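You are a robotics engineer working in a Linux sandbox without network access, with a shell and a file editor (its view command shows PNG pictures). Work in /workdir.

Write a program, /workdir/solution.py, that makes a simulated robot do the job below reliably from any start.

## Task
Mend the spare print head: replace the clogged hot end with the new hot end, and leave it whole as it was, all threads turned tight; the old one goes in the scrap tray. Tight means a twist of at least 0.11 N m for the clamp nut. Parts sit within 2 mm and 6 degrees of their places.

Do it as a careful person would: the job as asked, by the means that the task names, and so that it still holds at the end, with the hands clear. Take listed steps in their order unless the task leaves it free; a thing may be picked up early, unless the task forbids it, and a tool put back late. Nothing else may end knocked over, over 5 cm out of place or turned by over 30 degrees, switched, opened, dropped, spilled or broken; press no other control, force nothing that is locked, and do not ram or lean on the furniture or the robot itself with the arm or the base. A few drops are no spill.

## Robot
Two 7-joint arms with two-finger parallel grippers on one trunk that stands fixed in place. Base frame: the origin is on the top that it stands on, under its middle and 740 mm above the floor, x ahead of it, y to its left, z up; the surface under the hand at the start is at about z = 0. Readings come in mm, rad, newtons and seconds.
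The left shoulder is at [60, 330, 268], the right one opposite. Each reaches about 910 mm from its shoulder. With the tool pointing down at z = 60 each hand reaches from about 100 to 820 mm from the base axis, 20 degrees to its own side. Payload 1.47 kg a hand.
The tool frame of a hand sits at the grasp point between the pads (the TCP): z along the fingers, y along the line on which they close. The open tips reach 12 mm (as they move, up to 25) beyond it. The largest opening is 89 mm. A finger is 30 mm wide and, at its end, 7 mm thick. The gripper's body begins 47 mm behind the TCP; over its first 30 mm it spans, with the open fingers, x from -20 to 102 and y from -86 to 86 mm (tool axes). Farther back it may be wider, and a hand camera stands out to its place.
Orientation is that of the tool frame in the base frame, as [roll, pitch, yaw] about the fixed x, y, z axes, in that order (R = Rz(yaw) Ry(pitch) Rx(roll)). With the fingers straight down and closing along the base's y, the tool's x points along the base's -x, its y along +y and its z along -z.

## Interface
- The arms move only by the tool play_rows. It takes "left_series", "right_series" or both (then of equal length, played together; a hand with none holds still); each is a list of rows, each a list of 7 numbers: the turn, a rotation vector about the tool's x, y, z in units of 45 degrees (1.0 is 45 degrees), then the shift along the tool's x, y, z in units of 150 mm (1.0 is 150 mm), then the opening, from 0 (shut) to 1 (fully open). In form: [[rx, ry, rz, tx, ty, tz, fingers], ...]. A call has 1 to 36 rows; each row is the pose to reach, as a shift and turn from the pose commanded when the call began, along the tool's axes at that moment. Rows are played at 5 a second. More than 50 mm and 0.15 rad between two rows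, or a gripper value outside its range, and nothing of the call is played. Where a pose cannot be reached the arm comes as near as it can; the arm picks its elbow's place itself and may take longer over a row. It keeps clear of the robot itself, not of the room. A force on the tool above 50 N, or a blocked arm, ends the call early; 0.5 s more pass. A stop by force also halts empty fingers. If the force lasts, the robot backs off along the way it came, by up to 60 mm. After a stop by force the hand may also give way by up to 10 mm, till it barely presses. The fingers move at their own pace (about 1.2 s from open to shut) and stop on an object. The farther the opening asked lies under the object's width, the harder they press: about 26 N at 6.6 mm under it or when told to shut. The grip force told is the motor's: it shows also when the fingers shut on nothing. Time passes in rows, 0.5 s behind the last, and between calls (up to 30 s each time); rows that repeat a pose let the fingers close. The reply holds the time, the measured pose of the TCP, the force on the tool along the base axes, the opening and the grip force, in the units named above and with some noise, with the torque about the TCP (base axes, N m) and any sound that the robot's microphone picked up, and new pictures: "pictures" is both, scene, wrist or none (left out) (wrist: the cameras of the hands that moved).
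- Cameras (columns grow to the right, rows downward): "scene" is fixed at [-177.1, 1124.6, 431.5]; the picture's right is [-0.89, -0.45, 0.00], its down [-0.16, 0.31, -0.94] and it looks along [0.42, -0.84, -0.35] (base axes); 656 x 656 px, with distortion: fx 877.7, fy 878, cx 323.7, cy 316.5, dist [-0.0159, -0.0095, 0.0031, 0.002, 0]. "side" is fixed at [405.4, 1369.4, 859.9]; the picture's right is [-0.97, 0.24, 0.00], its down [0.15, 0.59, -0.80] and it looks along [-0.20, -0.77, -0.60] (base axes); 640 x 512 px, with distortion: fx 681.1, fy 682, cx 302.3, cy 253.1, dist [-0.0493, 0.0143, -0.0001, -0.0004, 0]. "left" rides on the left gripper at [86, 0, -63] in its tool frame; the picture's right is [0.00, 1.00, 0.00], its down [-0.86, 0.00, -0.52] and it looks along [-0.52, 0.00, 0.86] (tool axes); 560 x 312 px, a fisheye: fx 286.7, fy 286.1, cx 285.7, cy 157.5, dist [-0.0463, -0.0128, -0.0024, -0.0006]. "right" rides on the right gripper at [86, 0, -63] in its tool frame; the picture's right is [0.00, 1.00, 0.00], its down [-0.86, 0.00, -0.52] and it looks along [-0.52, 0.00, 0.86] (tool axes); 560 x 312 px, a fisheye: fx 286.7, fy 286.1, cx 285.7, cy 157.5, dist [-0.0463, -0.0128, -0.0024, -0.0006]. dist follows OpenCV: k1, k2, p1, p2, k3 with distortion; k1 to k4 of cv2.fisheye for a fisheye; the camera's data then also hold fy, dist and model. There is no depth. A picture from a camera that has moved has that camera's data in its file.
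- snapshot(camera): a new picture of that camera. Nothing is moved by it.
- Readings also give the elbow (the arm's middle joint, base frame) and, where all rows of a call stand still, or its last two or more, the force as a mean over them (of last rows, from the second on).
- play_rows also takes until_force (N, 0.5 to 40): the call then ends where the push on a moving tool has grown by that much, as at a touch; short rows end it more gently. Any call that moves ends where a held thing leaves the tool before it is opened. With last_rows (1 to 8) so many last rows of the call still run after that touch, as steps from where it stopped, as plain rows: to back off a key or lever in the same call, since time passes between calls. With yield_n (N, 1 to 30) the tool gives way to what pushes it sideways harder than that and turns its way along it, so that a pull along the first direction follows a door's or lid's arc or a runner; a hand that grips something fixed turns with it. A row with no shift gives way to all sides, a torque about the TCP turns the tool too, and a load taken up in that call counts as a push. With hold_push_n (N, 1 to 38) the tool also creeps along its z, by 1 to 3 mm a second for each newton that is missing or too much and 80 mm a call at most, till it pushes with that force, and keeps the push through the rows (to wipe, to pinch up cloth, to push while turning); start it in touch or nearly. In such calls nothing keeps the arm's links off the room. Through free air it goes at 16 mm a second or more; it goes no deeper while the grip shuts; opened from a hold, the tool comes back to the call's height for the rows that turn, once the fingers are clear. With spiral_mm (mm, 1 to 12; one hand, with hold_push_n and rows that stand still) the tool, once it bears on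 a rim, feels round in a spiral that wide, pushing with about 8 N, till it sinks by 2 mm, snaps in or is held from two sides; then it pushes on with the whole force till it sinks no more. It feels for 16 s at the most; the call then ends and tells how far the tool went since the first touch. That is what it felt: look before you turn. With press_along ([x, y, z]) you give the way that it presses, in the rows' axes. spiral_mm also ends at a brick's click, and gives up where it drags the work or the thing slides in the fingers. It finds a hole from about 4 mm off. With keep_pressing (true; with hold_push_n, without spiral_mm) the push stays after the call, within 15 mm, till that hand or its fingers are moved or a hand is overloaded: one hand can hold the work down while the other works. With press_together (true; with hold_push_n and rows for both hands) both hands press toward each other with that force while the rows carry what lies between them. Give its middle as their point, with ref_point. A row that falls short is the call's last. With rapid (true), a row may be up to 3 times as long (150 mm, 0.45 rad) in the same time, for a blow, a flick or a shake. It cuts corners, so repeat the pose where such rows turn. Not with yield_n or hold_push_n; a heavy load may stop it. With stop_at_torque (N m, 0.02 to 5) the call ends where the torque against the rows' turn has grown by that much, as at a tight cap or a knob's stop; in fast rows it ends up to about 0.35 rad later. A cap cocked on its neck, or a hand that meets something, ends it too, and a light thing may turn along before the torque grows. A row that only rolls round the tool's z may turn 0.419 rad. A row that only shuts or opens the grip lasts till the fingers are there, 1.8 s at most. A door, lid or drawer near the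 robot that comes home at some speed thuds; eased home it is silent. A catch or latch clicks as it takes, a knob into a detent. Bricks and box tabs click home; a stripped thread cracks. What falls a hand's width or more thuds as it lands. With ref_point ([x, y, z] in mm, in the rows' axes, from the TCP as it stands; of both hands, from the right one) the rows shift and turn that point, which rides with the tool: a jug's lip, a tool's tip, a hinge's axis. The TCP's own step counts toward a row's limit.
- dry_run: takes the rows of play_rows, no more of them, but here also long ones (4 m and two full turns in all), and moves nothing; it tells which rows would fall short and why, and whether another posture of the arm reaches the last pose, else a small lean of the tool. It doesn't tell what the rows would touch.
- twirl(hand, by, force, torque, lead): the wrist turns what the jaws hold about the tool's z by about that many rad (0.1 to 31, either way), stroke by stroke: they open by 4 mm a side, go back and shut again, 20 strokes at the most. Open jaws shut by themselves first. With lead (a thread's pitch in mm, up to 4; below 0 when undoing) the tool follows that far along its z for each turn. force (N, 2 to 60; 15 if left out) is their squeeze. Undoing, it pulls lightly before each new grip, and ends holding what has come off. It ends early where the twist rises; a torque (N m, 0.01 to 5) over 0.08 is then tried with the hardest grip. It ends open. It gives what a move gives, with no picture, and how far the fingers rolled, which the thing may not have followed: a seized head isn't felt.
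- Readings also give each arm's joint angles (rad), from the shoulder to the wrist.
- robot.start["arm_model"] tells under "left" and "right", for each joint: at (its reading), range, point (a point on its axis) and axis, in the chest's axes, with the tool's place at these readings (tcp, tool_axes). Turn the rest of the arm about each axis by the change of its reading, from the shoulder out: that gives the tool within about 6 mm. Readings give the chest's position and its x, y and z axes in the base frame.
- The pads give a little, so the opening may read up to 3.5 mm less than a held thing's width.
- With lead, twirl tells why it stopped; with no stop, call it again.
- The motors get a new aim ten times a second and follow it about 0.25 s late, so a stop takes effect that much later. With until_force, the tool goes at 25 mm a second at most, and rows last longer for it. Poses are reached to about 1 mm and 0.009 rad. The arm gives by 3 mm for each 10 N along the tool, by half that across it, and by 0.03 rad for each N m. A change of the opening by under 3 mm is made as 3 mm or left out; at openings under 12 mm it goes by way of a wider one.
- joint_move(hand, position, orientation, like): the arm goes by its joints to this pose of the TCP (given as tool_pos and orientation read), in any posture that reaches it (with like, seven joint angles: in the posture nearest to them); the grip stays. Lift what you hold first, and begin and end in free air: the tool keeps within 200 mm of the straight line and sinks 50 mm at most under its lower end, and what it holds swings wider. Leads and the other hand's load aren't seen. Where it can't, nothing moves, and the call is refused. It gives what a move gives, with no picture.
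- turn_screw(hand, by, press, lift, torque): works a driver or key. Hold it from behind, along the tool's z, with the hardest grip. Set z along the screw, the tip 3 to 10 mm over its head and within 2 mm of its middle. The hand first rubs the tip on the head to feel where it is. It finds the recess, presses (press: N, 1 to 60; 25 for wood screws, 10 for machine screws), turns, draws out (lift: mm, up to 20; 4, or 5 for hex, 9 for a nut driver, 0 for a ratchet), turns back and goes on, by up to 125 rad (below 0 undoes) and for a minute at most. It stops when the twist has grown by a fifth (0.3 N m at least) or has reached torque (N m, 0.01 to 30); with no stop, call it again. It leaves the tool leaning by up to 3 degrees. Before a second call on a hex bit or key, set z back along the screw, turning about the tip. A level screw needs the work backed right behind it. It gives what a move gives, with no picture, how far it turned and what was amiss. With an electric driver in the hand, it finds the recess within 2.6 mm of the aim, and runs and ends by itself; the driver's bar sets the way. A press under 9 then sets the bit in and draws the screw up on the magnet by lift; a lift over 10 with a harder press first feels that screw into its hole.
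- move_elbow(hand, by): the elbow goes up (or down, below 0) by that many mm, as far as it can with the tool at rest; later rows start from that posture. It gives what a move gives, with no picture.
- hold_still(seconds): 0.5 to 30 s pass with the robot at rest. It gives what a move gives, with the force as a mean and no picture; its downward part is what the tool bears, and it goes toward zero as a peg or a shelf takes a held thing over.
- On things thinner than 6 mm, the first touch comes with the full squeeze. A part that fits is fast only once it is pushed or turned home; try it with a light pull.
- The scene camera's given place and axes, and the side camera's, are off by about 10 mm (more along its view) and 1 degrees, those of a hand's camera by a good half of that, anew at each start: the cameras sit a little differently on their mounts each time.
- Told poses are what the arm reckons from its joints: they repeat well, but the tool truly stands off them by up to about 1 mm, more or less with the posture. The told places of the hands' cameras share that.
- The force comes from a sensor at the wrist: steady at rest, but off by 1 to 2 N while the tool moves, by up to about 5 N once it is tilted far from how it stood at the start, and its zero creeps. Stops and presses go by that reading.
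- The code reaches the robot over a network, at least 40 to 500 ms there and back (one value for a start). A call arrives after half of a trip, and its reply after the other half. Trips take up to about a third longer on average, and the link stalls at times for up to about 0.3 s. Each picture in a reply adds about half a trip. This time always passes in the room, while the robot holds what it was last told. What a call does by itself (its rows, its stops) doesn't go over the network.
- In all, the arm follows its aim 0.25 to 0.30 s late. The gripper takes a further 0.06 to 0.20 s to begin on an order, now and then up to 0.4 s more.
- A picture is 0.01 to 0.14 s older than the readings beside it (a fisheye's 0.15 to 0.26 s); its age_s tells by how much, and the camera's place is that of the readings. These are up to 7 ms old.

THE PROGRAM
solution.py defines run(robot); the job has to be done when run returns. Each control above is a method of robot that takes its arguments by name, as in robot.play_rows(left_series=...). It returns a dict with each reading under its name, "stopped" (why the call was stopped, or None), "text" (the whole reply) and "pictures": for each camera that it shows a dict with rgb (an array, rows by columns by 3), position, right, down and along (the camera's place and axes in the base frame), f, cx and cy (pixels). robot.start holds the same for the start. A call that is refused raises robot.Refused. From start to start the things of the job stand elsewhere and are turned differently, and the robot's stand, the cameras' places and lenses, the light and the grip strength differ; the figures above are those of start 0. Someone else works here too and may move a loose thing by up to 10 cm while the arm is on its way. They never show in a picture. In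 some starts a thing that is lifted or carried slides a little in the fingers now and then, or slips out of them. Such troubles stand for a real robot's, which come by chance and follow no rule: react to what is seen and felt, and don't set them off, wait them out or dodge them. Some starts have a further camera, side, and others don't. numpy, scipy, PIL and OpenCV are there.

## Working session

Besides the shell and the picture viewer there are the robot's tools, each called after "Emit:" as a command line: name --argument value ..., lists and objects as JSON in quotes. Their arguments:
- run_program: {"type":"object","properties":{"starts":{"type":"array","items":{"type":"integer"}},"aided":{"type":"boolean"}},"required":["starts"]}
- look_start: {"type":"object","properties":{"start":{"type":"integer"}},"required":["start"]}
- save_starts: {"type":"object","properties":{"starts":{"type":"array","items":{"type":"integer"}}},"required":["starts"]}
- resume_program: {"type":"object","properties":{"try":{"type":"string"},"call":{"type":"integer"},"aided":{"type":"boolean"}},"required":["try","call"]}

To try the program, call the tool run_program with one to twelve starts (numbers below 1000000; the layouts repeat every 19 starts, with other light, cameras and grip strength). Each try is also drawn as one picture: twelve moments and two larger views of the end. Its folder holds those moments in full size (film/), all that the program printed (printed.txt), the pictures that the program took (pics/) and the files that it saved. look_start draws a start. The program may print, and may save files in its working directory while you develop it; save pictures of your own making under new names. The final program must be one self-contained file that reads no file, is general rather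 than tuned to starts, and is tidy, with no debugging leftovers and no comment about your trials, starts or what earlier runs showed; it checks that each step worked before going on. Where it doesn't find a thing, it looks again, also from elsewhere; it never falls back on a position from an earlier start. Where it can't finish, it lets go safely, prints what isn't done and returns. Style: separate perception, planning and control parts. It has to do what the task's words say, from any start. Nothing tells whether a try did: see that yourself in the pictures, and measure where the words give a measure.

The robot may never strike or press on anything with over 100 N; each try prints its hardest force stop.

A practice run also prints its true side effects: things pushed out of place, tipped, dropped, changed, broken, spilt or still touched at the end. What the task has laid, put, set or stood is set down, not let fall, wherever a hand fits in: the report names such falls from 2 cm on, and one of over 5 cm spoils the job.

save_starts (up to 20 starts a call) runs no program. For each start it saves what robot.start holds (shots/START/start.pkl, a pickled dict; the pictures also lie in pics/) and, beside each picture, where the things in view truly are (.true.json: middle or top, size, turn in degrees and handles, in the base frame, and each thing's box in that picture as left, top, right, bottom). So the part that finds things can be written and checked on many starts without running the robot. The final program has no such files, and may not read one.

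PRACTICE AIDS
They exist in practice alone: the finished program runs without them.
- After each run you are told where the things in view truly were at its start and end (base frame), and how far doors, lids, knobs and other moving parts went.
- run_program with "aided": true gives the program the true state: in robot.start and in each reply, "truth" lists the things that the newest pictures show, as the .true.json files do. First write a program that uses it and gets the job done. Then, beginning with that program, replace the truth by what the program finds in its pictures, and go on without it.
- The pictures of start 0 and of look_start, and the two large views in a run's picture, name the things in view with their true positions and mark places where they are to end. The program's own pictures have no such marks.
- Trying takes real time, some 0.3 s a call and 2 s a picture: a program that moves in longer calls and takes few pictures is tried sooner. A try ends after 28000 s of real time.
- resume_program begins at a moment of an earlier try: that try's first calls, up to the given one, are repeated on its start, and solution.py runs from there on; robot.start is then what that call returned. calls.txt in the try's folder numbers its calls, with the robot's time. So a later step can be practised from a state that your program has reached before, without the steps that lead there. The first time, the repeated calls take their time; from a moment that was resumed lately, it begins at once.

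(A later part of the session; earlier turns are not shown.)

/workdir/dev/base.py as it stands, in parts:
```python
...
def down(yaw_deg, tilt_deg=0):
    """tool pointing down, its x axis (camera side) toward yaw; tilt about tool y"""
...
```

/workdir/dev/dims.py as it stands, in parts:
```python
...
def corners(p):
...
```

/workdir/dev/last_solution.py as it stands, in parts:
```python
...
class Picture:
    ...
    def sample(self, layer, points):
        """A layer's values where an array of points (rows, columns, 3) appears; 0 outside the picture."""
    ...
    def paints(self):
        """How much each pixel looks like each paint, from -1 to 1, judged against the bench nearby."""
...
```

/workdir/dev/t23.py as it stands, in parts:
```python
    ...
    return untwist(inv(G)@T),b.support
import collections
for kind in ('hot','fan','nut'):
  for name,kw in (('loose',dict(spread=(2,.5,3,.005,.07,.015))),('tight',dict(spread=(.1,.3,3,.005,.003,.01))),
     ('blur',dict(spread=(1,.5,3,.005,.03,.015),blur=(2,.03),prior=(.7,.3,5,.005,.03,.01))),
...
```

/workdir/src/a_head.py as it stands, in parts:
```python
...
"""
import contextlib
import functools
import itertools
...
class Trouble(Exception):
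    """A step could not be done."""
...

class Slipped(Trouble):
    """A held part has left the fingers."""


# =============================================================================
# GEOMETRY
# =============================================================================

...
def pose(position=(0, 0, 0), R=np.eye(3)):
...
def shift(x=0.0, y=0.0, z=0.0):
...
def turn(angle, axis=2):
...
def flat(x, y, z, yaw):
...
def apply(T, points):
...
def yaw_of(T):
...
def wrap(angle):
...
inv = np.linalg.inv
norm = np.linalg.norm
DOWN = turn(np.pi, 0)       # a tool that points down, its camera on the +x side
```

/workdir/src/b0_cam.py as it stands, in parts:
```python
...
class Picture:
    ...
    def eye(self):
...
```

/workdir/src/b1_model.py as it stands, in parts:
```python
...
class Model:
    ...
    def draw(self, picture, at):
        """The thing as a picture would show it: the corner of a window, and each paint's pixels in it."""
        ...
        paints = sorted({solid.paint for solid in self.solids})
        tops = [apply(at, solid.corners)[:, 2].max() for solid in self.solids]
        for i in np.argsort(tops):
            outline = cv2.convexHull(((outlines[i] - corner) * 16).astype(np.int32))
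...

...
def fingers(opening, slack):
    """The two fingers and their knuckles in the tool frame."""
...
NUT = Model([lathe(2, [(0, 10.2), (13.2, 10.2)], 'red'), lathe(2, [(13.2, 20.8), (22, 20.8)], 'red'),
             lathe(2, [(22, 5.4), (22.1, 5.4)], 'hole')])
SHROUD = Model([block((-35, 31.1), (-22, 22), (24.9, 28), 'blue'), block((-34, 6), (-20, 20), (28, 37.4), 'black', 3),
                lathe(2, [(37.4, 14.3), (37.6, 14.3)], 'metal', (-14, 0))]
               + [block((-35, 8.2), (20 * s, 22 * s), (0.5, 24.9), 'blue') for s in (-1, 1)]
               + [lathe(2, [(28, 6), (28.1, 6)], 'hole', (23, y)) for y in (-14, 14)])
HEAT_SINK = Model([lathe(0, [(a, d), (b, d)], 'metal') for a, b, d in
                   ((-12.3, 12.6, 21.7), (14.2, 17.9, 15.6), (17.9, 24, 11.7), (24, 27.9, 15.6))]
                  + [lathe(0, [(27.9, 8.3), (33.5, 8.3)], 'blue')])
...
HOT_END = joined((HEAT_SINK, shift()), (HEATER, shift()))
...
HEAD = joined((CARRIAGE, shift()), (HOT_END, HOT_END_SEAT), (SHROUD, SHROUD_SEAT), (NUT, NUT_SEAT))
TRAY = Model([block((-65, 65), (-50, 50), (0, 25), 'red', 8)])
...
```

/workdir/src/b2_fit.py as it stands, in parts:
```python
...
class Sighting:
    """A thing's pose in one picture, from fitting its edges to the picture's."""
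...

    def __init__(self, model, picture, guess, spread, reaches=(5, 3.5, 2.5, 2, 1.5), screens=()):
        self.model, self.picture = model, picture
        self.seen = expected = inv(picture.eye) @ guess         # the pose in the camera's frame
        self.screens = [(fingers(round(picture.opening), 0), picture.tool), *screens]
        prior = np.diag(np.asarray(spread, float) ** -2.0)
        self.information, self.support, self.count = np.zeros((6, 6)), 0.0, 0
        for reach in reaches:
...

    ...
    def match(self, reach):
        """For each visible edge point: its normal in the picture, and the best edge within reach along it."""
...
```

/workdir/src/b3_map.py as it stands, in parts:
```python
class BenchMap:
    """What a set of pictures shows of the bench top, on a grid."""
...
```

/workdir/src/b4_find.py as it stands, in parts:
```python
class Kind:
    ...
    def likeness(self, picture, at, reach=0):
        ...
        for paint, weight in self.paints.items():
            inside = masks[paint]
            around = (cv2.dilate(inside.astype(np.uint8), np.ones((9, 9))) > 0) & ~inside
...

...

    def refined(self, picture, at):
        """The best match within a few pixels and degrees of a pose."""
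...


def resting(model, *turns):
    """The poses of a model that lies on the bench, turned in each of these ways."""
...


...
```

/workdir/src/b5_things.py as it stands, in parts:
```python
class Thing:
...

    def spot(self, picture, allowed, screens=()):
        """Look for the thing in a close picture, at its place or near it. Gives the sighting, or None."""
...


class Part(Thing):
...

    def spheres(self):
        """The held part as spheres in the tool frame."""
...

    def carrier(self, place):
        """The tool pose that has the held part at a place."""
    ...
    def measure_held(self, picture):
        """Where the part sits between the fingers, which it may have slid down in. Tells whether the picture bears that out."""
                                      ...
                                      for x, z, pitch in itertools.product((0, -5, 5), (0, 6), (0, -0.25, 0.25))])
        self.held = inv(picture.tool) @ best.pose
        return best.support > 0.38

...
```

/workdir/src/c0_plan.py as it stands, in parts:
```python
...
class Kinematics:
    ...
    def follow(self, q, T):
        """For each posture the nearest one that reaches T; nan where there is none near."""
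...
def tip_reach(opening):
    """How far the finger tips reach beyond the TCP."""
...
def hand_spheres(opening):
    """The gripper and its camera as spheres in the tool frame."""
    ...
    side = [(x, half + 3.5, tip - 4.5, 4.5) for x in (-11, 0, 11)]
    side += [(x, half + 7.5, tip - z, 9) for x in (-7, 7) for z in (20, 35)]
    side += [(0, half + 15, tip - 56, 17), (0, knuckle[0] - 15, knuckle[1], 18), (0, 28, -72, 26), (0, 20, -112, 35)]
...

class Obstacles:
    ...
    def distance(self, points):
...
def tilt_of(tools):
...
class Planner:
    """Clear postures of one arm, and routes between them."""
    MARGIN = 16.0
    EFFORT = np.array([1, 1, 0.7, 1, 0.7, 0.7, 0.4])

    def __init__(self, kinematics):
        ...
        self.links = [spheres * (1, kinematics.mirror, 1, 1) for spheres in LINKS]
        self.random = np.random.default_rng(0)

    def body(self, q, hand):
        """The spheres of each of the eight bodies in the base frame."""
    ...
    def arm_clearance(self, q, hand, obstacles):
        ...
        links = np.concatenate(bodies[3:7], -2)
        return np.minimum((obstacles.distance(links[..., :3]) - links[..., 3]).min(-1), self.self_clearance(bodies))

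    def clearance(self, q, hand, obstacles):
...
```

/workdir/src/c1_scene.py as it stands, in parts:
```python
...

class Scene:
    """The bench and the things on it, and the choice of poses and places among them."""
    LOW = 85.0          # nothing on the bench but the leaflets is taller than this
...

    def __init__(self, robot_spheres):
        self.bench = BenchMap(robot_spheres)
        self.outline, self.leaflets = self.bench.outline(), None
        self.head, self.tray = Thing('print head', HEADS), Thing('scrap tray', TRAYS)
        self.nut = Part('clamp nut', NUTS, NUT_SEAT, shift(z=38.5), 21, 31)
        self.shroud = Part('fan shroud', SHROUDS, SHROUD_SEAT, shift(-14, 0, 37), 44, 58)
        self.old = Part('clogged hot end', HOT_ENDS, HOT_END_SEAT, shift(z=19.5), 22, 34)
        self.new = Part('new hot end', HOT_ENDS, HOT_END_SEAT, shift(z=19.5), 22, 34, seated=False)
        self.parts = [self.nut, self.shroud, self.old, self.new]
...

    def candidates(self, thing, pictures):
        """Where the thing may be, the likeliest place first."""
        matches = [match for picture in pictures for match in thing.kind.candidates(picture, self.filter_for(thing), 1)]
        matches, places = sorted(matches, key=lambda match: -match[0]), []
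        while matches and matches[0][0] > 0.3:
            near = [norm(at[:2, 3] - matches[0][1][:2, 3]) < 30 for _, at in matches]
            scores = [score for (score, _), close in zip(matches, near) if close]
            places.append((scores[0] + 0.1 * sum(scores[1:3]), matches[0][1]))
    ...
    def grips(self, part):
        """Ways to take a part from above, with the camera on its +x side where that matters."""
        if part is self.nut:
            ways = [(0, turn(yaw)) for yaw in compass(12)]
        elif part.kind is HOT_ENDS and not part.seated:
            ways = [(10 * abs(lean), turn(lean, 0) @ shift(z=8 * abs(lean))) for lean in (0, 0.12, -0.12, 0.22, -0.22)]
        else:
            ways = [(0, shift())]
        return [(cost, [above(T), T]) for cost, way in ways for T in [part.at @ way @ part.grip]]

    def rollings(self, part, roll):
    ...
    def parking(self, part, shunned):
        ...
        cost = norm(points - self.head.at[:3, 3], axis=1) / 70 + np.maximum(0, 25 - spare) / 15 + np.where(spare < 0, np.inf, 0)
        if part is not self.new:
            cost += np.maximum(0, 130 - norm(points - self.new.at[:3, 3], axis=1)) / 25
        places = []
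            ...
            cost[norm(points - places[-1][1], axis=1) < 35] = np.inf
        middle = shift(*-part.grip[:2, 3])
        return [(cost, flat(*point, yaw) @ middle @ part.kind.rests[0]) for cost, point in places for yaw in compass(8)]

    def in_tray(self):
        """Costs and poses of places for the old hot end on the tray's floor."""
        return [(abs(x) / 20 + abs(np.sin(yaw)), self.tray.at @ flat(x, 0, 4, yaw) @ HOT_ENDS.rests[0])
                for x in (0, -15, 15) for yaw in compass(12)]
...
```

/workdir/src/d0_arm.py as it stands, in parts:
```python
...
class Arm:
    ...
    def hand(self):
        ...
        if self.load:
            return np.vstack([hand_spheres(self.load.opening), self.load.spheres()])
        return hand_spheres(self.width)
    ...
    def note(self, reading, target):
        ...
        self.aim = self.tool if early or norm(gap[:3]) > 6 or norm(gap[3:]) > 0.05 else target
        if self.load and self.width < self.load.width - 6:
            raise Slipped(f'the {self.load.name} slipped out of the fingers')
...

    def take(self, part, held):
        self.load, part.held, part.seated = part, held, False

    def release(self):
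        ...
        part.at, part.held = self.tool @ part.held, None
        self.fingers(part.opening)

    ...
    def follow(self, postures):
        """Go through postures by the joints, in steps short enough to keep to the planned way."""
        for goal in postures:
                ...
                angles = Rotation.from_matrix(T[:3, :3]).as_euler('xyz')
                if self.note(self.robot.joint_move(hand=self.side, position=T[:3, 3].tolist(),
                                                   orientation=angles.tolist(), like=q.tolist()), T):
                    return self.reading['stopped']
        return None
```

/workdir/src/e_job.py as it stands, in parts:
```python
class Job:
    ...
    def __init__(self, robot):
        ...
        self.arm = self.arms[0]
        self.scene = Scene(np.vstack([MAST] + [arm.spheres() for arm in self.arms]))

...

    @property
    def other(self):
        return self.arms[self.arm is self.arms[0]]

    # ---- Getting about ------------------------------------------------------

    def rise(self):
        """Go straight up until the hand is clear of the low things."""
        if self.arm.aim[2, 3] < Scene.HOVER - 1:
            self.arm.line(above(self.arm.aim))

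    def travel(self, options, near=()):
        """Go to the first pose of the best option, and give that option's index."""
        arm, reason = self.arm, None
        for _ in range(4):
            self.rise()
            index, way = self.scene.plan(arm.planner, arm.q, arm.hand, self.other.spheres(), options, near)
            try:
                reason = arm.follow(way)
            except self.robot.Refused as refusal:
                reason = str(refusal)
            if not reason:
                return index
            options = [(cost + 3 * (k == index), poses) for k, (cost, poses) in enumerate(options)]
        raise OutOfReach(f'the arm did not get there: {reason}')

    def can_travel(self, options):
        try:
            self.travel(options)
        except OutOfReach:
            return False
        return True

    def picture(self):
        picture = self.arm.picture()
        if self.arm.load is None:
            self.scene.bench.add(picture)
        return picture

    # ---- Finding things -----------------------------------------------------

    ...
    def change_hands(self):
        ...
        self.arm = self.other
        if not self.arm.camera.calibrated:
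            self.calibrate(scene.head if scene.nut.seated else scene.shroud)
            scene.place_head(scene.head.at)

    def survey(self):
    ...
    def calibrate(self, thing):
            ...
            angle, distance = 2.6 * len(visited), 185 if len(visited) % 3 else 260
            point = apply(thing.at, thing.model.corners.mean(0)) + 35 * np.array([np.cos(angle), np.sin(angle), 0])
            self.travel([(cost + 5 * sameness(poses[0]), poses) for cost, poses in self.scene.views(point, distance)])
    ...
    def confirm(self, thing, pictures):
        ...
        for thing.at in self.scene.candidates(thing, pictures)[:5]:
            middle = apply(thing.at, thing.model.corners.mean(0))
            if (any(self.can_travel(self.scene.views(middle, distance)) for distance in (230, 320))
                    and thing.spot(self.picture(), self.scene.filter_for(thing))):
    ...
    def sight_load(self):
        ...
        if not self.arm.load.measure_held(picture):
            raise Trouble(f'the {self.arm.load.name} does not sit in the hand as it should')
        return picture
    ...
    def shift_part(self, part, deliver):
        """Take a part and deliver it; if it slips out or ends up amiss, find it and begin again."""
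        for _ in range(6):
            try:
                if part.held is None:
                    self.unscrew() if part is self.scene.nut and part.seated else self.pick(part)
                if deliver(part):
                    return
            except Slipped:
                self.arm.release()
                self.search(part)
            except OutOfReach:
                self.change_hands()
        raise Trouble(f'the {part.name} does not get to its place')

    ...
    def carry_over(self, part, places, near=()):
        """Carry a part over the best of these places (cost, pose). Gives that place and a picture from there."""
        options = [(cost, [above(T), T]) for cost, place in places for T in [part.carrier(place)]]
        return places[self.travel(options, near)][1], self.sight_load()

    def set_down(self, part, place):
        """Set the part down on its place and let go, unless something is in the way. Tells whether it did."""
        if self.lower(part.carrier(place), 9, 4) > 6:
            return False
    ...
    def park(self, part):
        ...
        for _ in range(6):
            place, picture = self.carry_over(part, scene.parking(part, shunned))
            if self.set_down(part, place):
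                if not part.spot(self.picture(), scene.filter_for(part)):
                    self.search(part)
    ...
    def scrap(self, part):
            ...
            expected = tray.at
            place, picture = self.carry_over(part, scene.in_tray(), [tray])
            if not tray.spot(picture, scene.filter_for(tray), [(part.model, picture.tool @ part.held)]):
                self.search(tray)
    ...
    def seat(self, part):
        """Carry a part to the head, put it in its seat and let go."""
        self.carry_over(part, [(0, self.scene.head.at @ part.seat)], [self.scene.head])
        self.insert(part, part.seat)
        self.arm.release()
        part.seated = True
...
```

```bash
cd /workdir; cp -r src /tmp/src_022; python3 - <<'E'
def edit(p,*pairs):
    s=open(p).read()
    for a,b in pairs:
        assert s.count(a)==1,(p,a,s.count(a))
        s=s.replace(a,b)
    open(p,'w').write(s)
edit('src/a_head.py',("import contextlib\n","import collections\nimport contextlib\n"))
edit('src/b1_model.py',("""        tops = [apply(at, solid.corners)[:, 2].max() for solid in self.solids]
        for i in np.argsort(tops):""","""        tops = np.array([solid.corners[:, 2].max() for solid in self.solids])
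        for i in np.argsort(-abs(tops - (inv(at) @ picture.eye)[2, 3]), kind='stable'):"""))
edit('src/b2_fit.py',("reaches=(5, 3.5, 2.5, 2, 1.5), screens=()):\n","reaches=(5, 3.5, 2.5, 2, 1.5), screens=(), axes=np.eye(3)):\n        \"\"\"spread is the likely error of the guess, as shifts and turns along the rows of axes in the thing's frame.\"\"\"\n"),
 ("        prior = np.diag(np.asarray(spread, float) ** -2.0)\n","        scale = np.kron(np.eye(2), axes) / np.array(spread)[:, None]\n        prior = scale.T @ scale\n"))
s=open('src/b4_find.py').read()
open('src/b4_find.py','w').write('''# A way to lie on the bench: the pose, the paints that then show (the first leads), how often in a full turn
# it looks the same, and the hold by which it is taken.
Lie = collections.namedtuple('Lie', 'rest paints symmetry hold', defaults=(1, None))
# The fingers close along the y axis of line, and their tips reach depth beyond it. Set down, the part lies as toward.
Hold = collections.namedtuple('Hold', 'line width opening depth toward')


class Kind:
    """A kind of thing: its shape, the size of the blot that it makes in a picture, and its lies, the proper one first."""

    def __init__(self, model, blot, *lies):
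        self.model, self.blot, self.lies = model, blot, lies

    def lie(self, at):
        return max(self.lies, key=lambda lie: lie.rest[2, :3] @ at[2, :3])

    def likeness(self, picture, at, reach=0):
        """How well the paints match, up to 1, at the best place within reach (pixels) of a pose; and that pose."""
        corner, masks = self.model.draw(picture, at)
        size = np.array(next(iter(masks.values())).shape[::-1])
        if size.max() > 700:
            return 0.0, at
        response = np.zeros((2 * reach + 1, 2 * reach + 1), np.float32)
        for paint, weight in self.lie(at).paints.items():
'''+s[s.index("            inside = masks[paint]"):s.index("    def candidates(self")]+'''    def candidates(self, picture, allowed):
        """Scores and poses of what may be this thing, at points that are allowed."""
        height = apply(self.lies[0].rest, self.model.corners)[:, 2].mean()
        rows, columns = np.indices((300, 300)) - 150
        cell = (picture.eye[2, 3] - height) / 100
        grid = np.dstack([picture.eye[0, 3] + cell * rows, picture.eye[1, 3] + cell * columns, 0 * rows + height])
        paint = picture.sample(np.maximum(picture.paints[next(iter(self.lies[0].paints))], 0), grid)
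        blots = ndimage.gaussian_filter(paint, self.blot / cell) - ndimage.gaussian_filter(paint, 2.5 * self.blot / cell)
        peaks = (blots > 0.12) & (blots == ndimage.maximum_filter(blots, int(4 * self.blot / cell) + 3))
        seeds = grid[peaks][np.argsort(-blots[peaks])]
        found = []
        for seed, lie in itertools.product(seeds[allowed(seeds, picture)][:6], self.lies):
            reach = int(35 * picture.camera.focal[0] / norm(seed - picture.eye[:3, 3]))
            centred = shift(*-apply(lie.rest, self.model.corners.mean(0))[:2]) @ lie.rest
            score, at = max((self.likeness(picture, flat(*seed[:2], 0, yaw) @ centred, reach)
                             for yaw in np.arange(0, 2 * np.pi / lie.symmetry, np.pi / 12)), key=lambda match: match[0])
            found.append(self.refined(picture, at))
        return found

'''+s[s.index("    def refined(self"):s.index("def resting(")]+'''def resting(model, degrees, axis=1):
    """The pose of a model that touches the bench, tipped by so much."""
    tipped = turn(np.radians(degrees), axis)
    return shift(z=-apply(tipped, model.corners)[:, 2].min()) @ tipped


RED, BLUE = {'red': 1.0}, {'blue': 1.0}
BY_KNOB = Hold(shift(z=17.6), 21, 31, 3.5, shift())
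BY_STEM = Hold(shift(z=3), 10, 31, 3, resting(NUT, 115))
BY_WALLS = Hold(shift(-10, 0, 16), 44, 58, 10, shift())
BY_ENDS = Hold(shift(-2, 0, 24) @ turn(np.pi / 2), 66, 80, 10, shift())
BY_FINS = Hold(shift(), 22, 34, 3.5, resting(HOT_END, 0))

HEADS = Kind(HEAD, 12, Lie(shift(), {'blue': 0.45, 'red': 0.35, 'black': 0.2}))
TRAYS = Kind(TRAY, 35, Lie(shift(), RED, 2))
HOT_ENDS = Kind(HOT_END, 9, Lie(resting(HOT_END, 0), {'metal': 0.7, 'blue': 0.3}, 1, BY_FINS))
SHROUDS = Kind(SHROUD, 12, Lie(shift(), {'blue': 0.7, 'black': 0.3}, 1, BY_WALLS),
               Lie(resting(SHROUD, 46.8), BLUE, 1, BY_WALLS), Lie(resting(SHROUD, -90), BLUE, 1, BY_WALLS),
               Lie(resting(SHROUD, 180), BLUE, 1, BY_WALLS._replace(toward=resting(SHROUD, -90))),
               Lie(resting(SHROUD, 90, 0), BLUE, 1, BY_ENDS), Lie(resting(SHROUD, -90, 0), BLUE, 1, BY_ENDS))
NUTS = Kind(NUT, 7, Lie(shift(), RED, 360, BY_KNOB), Lie(resting(NUT, 68.5), RED, 1, BY_KNOB),
            Lie(resting(NUT, 90), RED, 1, BY_KNOB), Lie(resting(NUT, 180), RED, 360, BY_STEM))


''')
s=open('src/b5_things.py').read()
a=s.index("    def spot(self"); b=s.index("    def spheres(self")
s=s[:a]+'''    @property
    def lie(self):
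        return self.kind.lie(self.at)

    @property
    def middle(self):
        return apply(self.at, self.model.corners.mean(0))

    def spot(self, picture, allowed, screens=()):
        """Look for the thing in a close picture, at its place or near it. Gives the sighting, or None."""
        kind, sure = self.kind, picture.camera.calibrated
        matches = [kind.refined(picture, kind.likeness(picture, shift(z=z) @ self.at, 35)[1])
                   for z in ((0,) if sure else (-14, 0, 14))]
        if max(score for score, _ in matches) < 0.65 or sure and len(kind.lies) > 1:
            matches += kind.candidates(picture, lambda points, picture: allowed(points, picture) & (
                norm(points[:, :2] - self.middle[:2], axis=1) < 140))
        spread, reaches = (((4, 4, 0.5, 0.3 if kind is HOT_ENDS else 0.005, 0.005, 0.1), (6, 4, 3, 2, 1.5)) if sure else
                           ((8, 8, 10, 0.02, 0.02, 0.1), (12, 10, 8, 6, 4, 3, 2, 1.5)))
        guesses = [at for score, at in sorted(matches, key=lambda match: -match[0]) if score > 0.5]
        if guesses and norm((guesses[0] - self.at)[:3, 3]) < 15:
            guesses.append(self.at)
        sightings = [Sighting(self.model, picture, at, spread, reaches, screens, kind.lie(at).rest[:3, :3]) for at in guesses]
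        best = max((s for s in sightings if s.support > 0.33), default=None,
                   key=lambda s: s.support + (len(kind.lies) > 1 and kind.likeness(picture, s.pose)[0]))
        if best:
            lie = kind.lie(best.pose)
            yaw, before = (yaw_of(at @ inv(lie.rest)) for at in (best.pose, self.at))
            yaw = before + wrap((yaw - before) * lie.symmetry) / lie.symmetry
            self.at = flat(*best.pose[:2, 3], 0, yaw) @ lie.rest
        return best


class Part(Thing):
    """A part of the print head: its seat there, and the grip in which it is taken out and put in."""

    def __init__(self, name, kind, seat, grip, seated=True):
        super().__init__(name, kind)
        self.seat, self.grip, self.seated = seat, grip @ DOWN, seated
        self.hold = kind.lies[0].hold
        self.held = None            # its pose in the tool frame while a hand holds it
        self.makeshift = False      # whether it is held in some other grip
        self.body = HEAT_SINK if kind is HOT_ENDS else kind.model       # what looks the same however it is rolled

'''+s[b:]
s=s.replace('''        self.held = inv(picture.tool) @ best.pose
        return best.support > 0.38''','''        if best.support > 0.38:
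            self.held = inv(picture.tool) @ best.pose
        return best.support > 0.38''')
open('src/b5_things.py','w').write(s)

edit('src/c0_plan.py',
 ("""    side += [(x, half + 7.5, tip - z, 9)""","""    side += [(x, half + 2, tip - 1.5, 1.5) for x in (-14, 14)]
    side += [(x, half + 7.5, tip - z, 9)"""),
 ("""    MARGIN = 16.0
""","""    MARGIN = 16.0
    SELF_MARGIN = 12.0          # on top of that, since the robot refuses to come close to itself
"""),
 ("""        self.random = np.random.default_rng(0)
""","""        self.random = np.random.default_rng(0)
        self.shunned = []       # postures that the robot would not take
"""),
 ("""        return np.minimum((obstacles.distance(links[..., :3]) - links[..., 3]).min(-1), self.self_clearance(bodies))
""","""        gap = np.minimum((obstacles.distance(links[..., :3]) - links[..., 3]).min(-1),
                         self.self_clearance(bodies) - self.SELF_MARGIN)
        for posture in self.shunned:
            gap = np.minimum(gap, 50 * norm((q - posture) * self.EFFORT, axis=-1))
        return gap
"""))
edit('src/c1_scene.py',
 ("shift(z=38.5), 21, 31)","shift(z=38.5))"),("shift(-14, 0, 37), 44, 58)","shift(-14, 0, 37))"),
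 ("shift(z=19.5), 22, 34)","shift(z=19.5))"),("shift(z=19.5), 22, 34, seated","shift(z=19.5), seated"),
 ("self.filter_for(thing), 1)]","self.filter_for(thing))]"),
 ("""        matches, places = sorted(matches, key=lambda match: -match[0]), []
        while matches and matches[0][0] > 0.3:
            near = [norm(at[:2, 3] - matches[0][1][:2, 3]) < 30 for _, at in matches]
""","""        matches, places, middle = sorted(matches, key=lambda match: -match[0]), [], thing.model.corners.mean(0)
        while matches and matches[0][0] > 0.3:
            near = [norm(apply(at - matches[0][1], middle)) < 30 for _, at in matches]
"""),
 ("""class Scene:
""",'''def leaning_grips(lie):
    """Costs and poses of grips by a lie's hold that keep the hand off the bench, both in taking and in setting down."""
    hold, hand, grips = lie.hold, hand_spheres(lie.hold.width), []
    for pitch, yaw in itertools.product(compass(36), compass(2)):
        for aside in (0, 4, -4, 8, -8, 11, -11):
            grip = hold.line @ turn(pitch, 1) @ turn(yaw) @ shift(aside, 0, hold.depth - tip_reach(hold.width))
            tools = np.array([lie.rest, hold.toward]) @ grip
            if tilt_of(tools).max() < 1.05 and min((apply(T, hand[:, :3])[:, 2] - hand[:, 3]).min() for T in tools) > 2:
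                grips.append((3 * (tilt_of(tools) ** 2).sum() + abs(aside) / 4, grip))
                break
    return grips


def grips_of(part):
    """Ways to take a part: the cost, a turn of the part that makes no odds, and the tool's pose in the part's frame."""
    if part.lie.symmetry > 2:
        turns = [(0, turn(yaw)) for yaw in compass(12)]
    elif part.kind is HOT_ENDS and not part.seated:
        turns = [(10 * abs(lean), turn(lean, 0) @ shift(z=8 * abs(lean))) for lean in (0, 0.12, -0.12, 0.22, -0.22)]
    else:
        turns = [(0, shift())]
    grips = [(0, part.grip)] if part.lie is part.kind.lies[0] else []
    if not part.seated:
        grips += [(25 + cost, grip) for cost, grip in leaning_grips(part.lie)]
    return [(a + b, way, grip) for a, way in turns for b, grip in grips]


class Scene:
'''),
 ("""        \"\"\"Ways to take a part from above, with the camera on its +x side where that matters.\"\"\"
        if part is self.nut:
            ways = [(0, turn(yaw)) for yaw in compass(12)]
        elif part.kind is HOT_ENDS and not part.seated:
            ways = [(10 * abs(lean), turn(lean, 0) @ shift(z=8 * abs(lean))) for lean in (0, 0.12, -0.12, 0.22, -0.22)]
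        else:
            ways = [(0, shift())]
        return [(cost, [above(T), T]) for cost, way in ways for T in [part.at @ way @ part.grip]]
""","""        \"\"\"Ways to come down on a part and take it.\"\"\"
        return [(cost, [above(T), T]) for cost, way, grip in grips_of(part) for T in [part.at @ way @ grip]]
"""),
 ("""        if part is not self.new:
""","""        for shoulder in self.shoulders:
            cost += np.maximum(0, 240 - norm(points[:, :2] - shoulder[:2], axis=1)) / 25
        if part is not self.new:
"""),
 ("""        middle = shift(*-part.grip[:2, 3])
        return [(cost, flat(*point, yaw) @ middle @ part.kind.rests[0]) for cost, point in places for yaw in compass(8)]""",
  """        centred = shift(*-(part.hold.toward @ part.hold.line)[:2, 3]) @ part.hold.toward
        return [(cost, flat(*point, yaw) @ centred) for cost, point in places for yaw in compass(8)]"""),
 ("@ HOT_ENDS.rests[0])","@ BY_FINS.toward)"),
 ("""    def __init__(self, robot_spheres):
        self.bench = BenchMap(robot_spheres)
""","""    def __init__(self, robot_spheres, shoulders):
        self.bench, self.shoulders = BenchMap(robot_spheres), shoulders
"""))
edit('src/d0_arm.py',
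 ("hand_spheres(self.load.opening)","hand_spheres(self.load.hold.opening)"),
 ("self.width < self.load.width - 6","self.width < self.load.hold.width - 6"),
 ("""    def take(self, part, held):
        self.load, part.held, part.seated = part, held, False
""","""    def take(self, part, held, makeshift=False):
        self.load, part.held, part.makeshift, part.seated = part, held, makeshift, False
"""),
 ("self.fingers(part.opening)","self.fingers(part.hold.opening)"),
 ('''keep to the planned way."""''','''keep to the planned way. Tells why not."""'''),
 ("""                if self.note(self.robot.joint_move(hand=self.side, position=T[:3, 3].tolist(),
                                                   orientation=angles.tolist(), like=q.tolist()), T):
                    return self.reading['stopped']
""","""                try:
                    early = self.note(self.robot.joint_move(hand=self.side, position=T[:3, 3].tolist(),
                                                            orientation=angles.tolist(), like=q.tolist()), T)
                except self.robot.Refused as refusal:
                    early = str(refusal)
                if early or abs(self.q - q).max() > 0.7:
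                    self.planner.shunned.append(q)
                    return early or 'it took another posture'
"""))
s=open('src/e_job.py').read()
import re
s=re.sub(r'\b(part|nut)\.(opening|width)\b',r'\1.hold.\2',s)
open('src/e_job.py','w').write(s)
edit('src/e_job.py',
 ("[arm.spheres() for arm in self.arms]))","[arm.spheres() for arm in self.arms]),\n                           [arm.kin.shoulder for arm in self.arms])"),
 ("""        for _ in range(4):
            self.rise()""","""        for _ in range(6):
            self.rise()"""),
 ("""            try:
                reason = arm.follow(way)
            except self.robot.Refused as refusal:
                reason = str(refusal)
""","""            reason = arm.follow(way)
"""),
 ("""        if not self.arm.camera.calibrated:
            self.calibrate(scene.head if scene.nut.seated else scene.shroud)
            scene.place_head(scene.head.at)
""","""        for thing in [scene.head] if scene.nut.seated else [scene.shroud, scene.tray, scene.new]:
            if not self.arm.camera.calibrated and thing.lie is thing.kind.lies[0]:
                with contextlib.suppress(Trouble):
                    self.calibrate(thing)
        if not self.arm.camera.calibrated:
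            raise Trouble(f'the {self.arm.side} hand gets no good view of the work')
        scene.place_head(scene.head.at)
"""),
 ("point = apply(thing.at, thing.model.corners.mean(0)) + 35","point = thing.middle + 35"),
 ("""            middle = apply(thing.at, thing.model.corners.mean(0))
            if (any(self.can_travel(self.scene.views(middle, distance))""","""            if (any(self.can_travel(self.scene.views(thing.middle, distance))"""),
 ("raise Trouble(f'the {self.arm.load.name} does not sit","raise Askew(f'the {self.arm.load.name} does not sit"),
 ("""        for _ in range(6):
            try:
                if part.held is None:
                    self.unscrew() if part is self.scene.nut and part.seated else self.pick(part)
                if deliver(part):
                    return
            except Slipped:
                self.arm.release()
                self.search(part)
            except OutOfReach:
                self.change_hands()
""","""        for _ in range(20):
            try:
                if part.held is None:
                    self.unscrew() if part is self.scene.nut and part.seated else self.pick(part)
                if part.makeshift:
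                    self.park(part)
                elif deliver(part):
                    return
            except Slipped:
                self.arm.release()
                self.search(part)
            except Askew:
                part.makeshift = True
            except OutOfReach:
                self.change_hands()
"""),
 ("""            arm.fingers(part.hold.opening)
            options = scene.grips(part)
            grip = inv(part.at) @ options[self.travel(options, [scene.head if part.seated else part])][1][-1]
            if self.home_in(part, grip) and self.shut_on(part):
                arm.take(part, inv(part.grip))
""","""            part.hold = part.lie.hold
            arm.fingers(part.hold.opening)
            _, way, grip = grips_of(part)[self.travel(scene.grips(part), [scene.head if part.seated else part])]
            if self.home_in(part, way @ grip) and self.shut_on(part):
                arm.take(part, inv(grip), makeshift=grip is not part.grip)
"""),
 ("""        \"\"\"Carry a part over the best of these places (cost, pose). Gives that place and a picture from there.\"\"\"
        options = [(cost, [above(T), T]) for cost, place in places for T in [part.carrier(place)]]
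        return places[self.travel(options, near)][1], self.sight_load()
""","""        \"\"\"Carry a part over the best of these places (cost, pose), and give that place.\"\"\"
        options = [(cost, [above(T), T]) for cost, place in places for T in [part.carrier(place)]]
        return places[self.travel(options, near)][1]
"""),
 ("def set_down(self, part, place):","def set_down(self, part, place, slack=6):"),
 ("part.carrier(place), 9, 4) > 6:","part.carrier(place), 9, 4) > slack:"),
 ("""            place, picture = self.carry_over(part, scene.parking(part, shunned))
            if self.set_down(part, place):
""","""            place = self.carry_over(part, scene.parking(part, shunned))
            if not part.makeshift:
                part.measure_held(self.picture())
            if self.set_down(part, place, 6 + 10 * len(shunned)):
"""),
 ("""            place, picture = self.carry_over(part, scene.in_tray(), [tray])
""","""            place = self.carry_over(part, scene.in_tray(), [tray])
            picture = self.sight_load()
"""),
 ("""        self.carry_over(part, [(0, self.scene.head.at @ part.seat)], [self.scene.head])
""","""        self.carry_over(part, [(0, self.scene.head.at @ part.seat)], [self.scene.head])
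        self.sight_load()
"""))
edit('src/a_head.py',("""class Slipped(Trouble):
    \"\"\"A held part has left the fingers.\"\"\"
""","""class Slipped(Trouble):
    \"\"\"A held part has left the fingers.\"\"\"


class Askew(Trouble):
    \"\"\"A held part has to be set down and taken again.\"\"\"
"""))
E
cat > /tmp/t8.py <<'E'
exec(open('/workdir/dev/lib.py').read())
for k in (NUTS,SHROUDS,HOT_ENDS):
    for lie in k.lies:
        G=sorted(leaning_grips(lie),key=lambda g:g[0]); print(np.degrees(np.arccos(lie.rest[2,2])).round(),lie.rest[2,3].round(1),len(G),[('%.1f'%c,*(np.degrees(tilt_of(np.array([lie.rest,lie.hold.toward])@g))*np.sign((np.array([lie.rest,lie.hold.toward])@g)[:,2,0])).round().astype(int).tolist()) for c,g in G[:9]])
E
python3 /tmp/t8.py
```

```text
0.0 0.0 22 [('0.0', 0, 0), ('0.0', 0, 0), ('0.2', 10, 10), ('0.2', -10, -10), ('0.2', -10, -10), ('0.2', 10, 10), ('0.7', 20, 20), ('0.7', -20, -20), ('0.7', -20, -20)]
68.0 4.8 8 [('2.6', -18, 50), ('3.2', 28, -40), ('3.2', -28, 40), ('3.4', -9, 60), ('4.2', 38, -30), ('4.2', -38, 30), ('4.5', 48, -20), ('5.2', 58, -10)]
90.0 10.3 1 [('6.1', 60, -30)]
180.0 22.1 9 [('1.9', 30, -35), ('1.9', -30, 35), ('2.0', 40, -25), ('2.0', -40, 25), ('2.2', 20, -45), ('2.2', -20, 45), ('2.5', 50, -15), ('2.9', -10, 55), ('3.3', 60, -5)]
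0.0 0.0 22 [('0.0', 0, 0), ('0.0', 0, 0), ('0.2', 10, 10), ('0.2', -10, -10), ('0.2', -10, -10), ('0.2', 10, 10), ('1.7', 20, 20), ('1.7', -20, -20), ('1.7', -20, -20)]
47.0 5.6 13 [('1.3', 37, -10), ('1.3', -37, 10), ('2.0', 47, 0), ('2.0', 27, -20), ('2.0', -27, 20), ('2.1', 17, -30), ('2.1', -17, 30), ('3.0', -47, 0), ('3.0', 57, 10)]
90.0 35.0 3 [('5.1', 60, -30), ('5.7', -40, 50), ('6.1', -30, 60)]
180.0 37.6 4 [('3.7', 50, -40), ('3.7', -40, 50), ('4.1', -30, 60), ('4.1', 60, -30)]
90.0 22.0 4 [('3.7', -40, 50), ('3.7', 50, -40), ('4.1', -30, 60), ('4.1', 60, -30)]
90.0 22.0 4 [('3.7', 50, -40), ('3.7', -40, 50), ('4.1', 60, -30), ('4.1', -30, 60)]
0.0 10.8 22 [('0.0', 0, 0), ('0.0', 0, 0), ('0.2', 10, 10), ('0.2', -10, -10), ('0.2', -10, -10), ('0.2', 10, 10), ('0.7', 20, 20), ('0.7', -20, -20), ('0.7', -20, -20)]
```

```bash
cd /workdir && wc -l src/*.py && ls dev && cat build.sh && ls runs | tail -30
```

```text
  102 src/a_head.py
  106 src/b0_cam.py
  121 src/b1_model.py
  102 src/b2_fit.py
   84 src/b3_map.py
   85 src/b4_find.py
   98 src/b5_things.py
  300 src/c0_plan.py
  219 src/c1_scene.py
  118 src/d0_arm.py
  441 src/e_job.py
 1776 total
base.py
cam.py
dims.pkl
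dims.py
e1.py
e2.py
e3.py
e4.py
e5.py
e6.py
e7.py
e8.py
e9.py
feas.py
held.pkl
hook.py
hot.pkl
hot.py
kin.py
last_solution.py
leaf.py
lg.sh
lib.py
mkscenes.py
mount9.pkl
ov.py
p1.py
rect.py
s1.py
scenes.pkl
show.py
sim.py
sum.py
t1.py
t10.py
t11.py
t12.py
t13.py
t14.py
t15.py
t16.py
t17.py
t18.py
t19.py
t2.py
t20.py
t21.py
t22.py
t23.py
t24.py
t3.py
t4.py
t5.py
t6.py
t7.py
t8.py
t9.py
tr.py
#!/bin/sh
# ./build.sh [final]
cd /workdir; cat src/*.py > solution.py
[ "$1" = final ] || cat dev/hook.py $1 >> solution.py
python3 -c "exec(open('/workdir/solution.py').read())"
018_start5
019_start5
020_start5
021_start1
021_start10
021_start11
021_start13
021_start15
021_start2
021_start3
021_start4
021_start6
021_start7
021_start8
021_start9
022_start39
022_start41
022_start42
022_start44
022_start48
022_start49
022_start50
022_start51
022_start52
022_start54
022_start55
022_start56
023_start28
023_start47
023_start9
```

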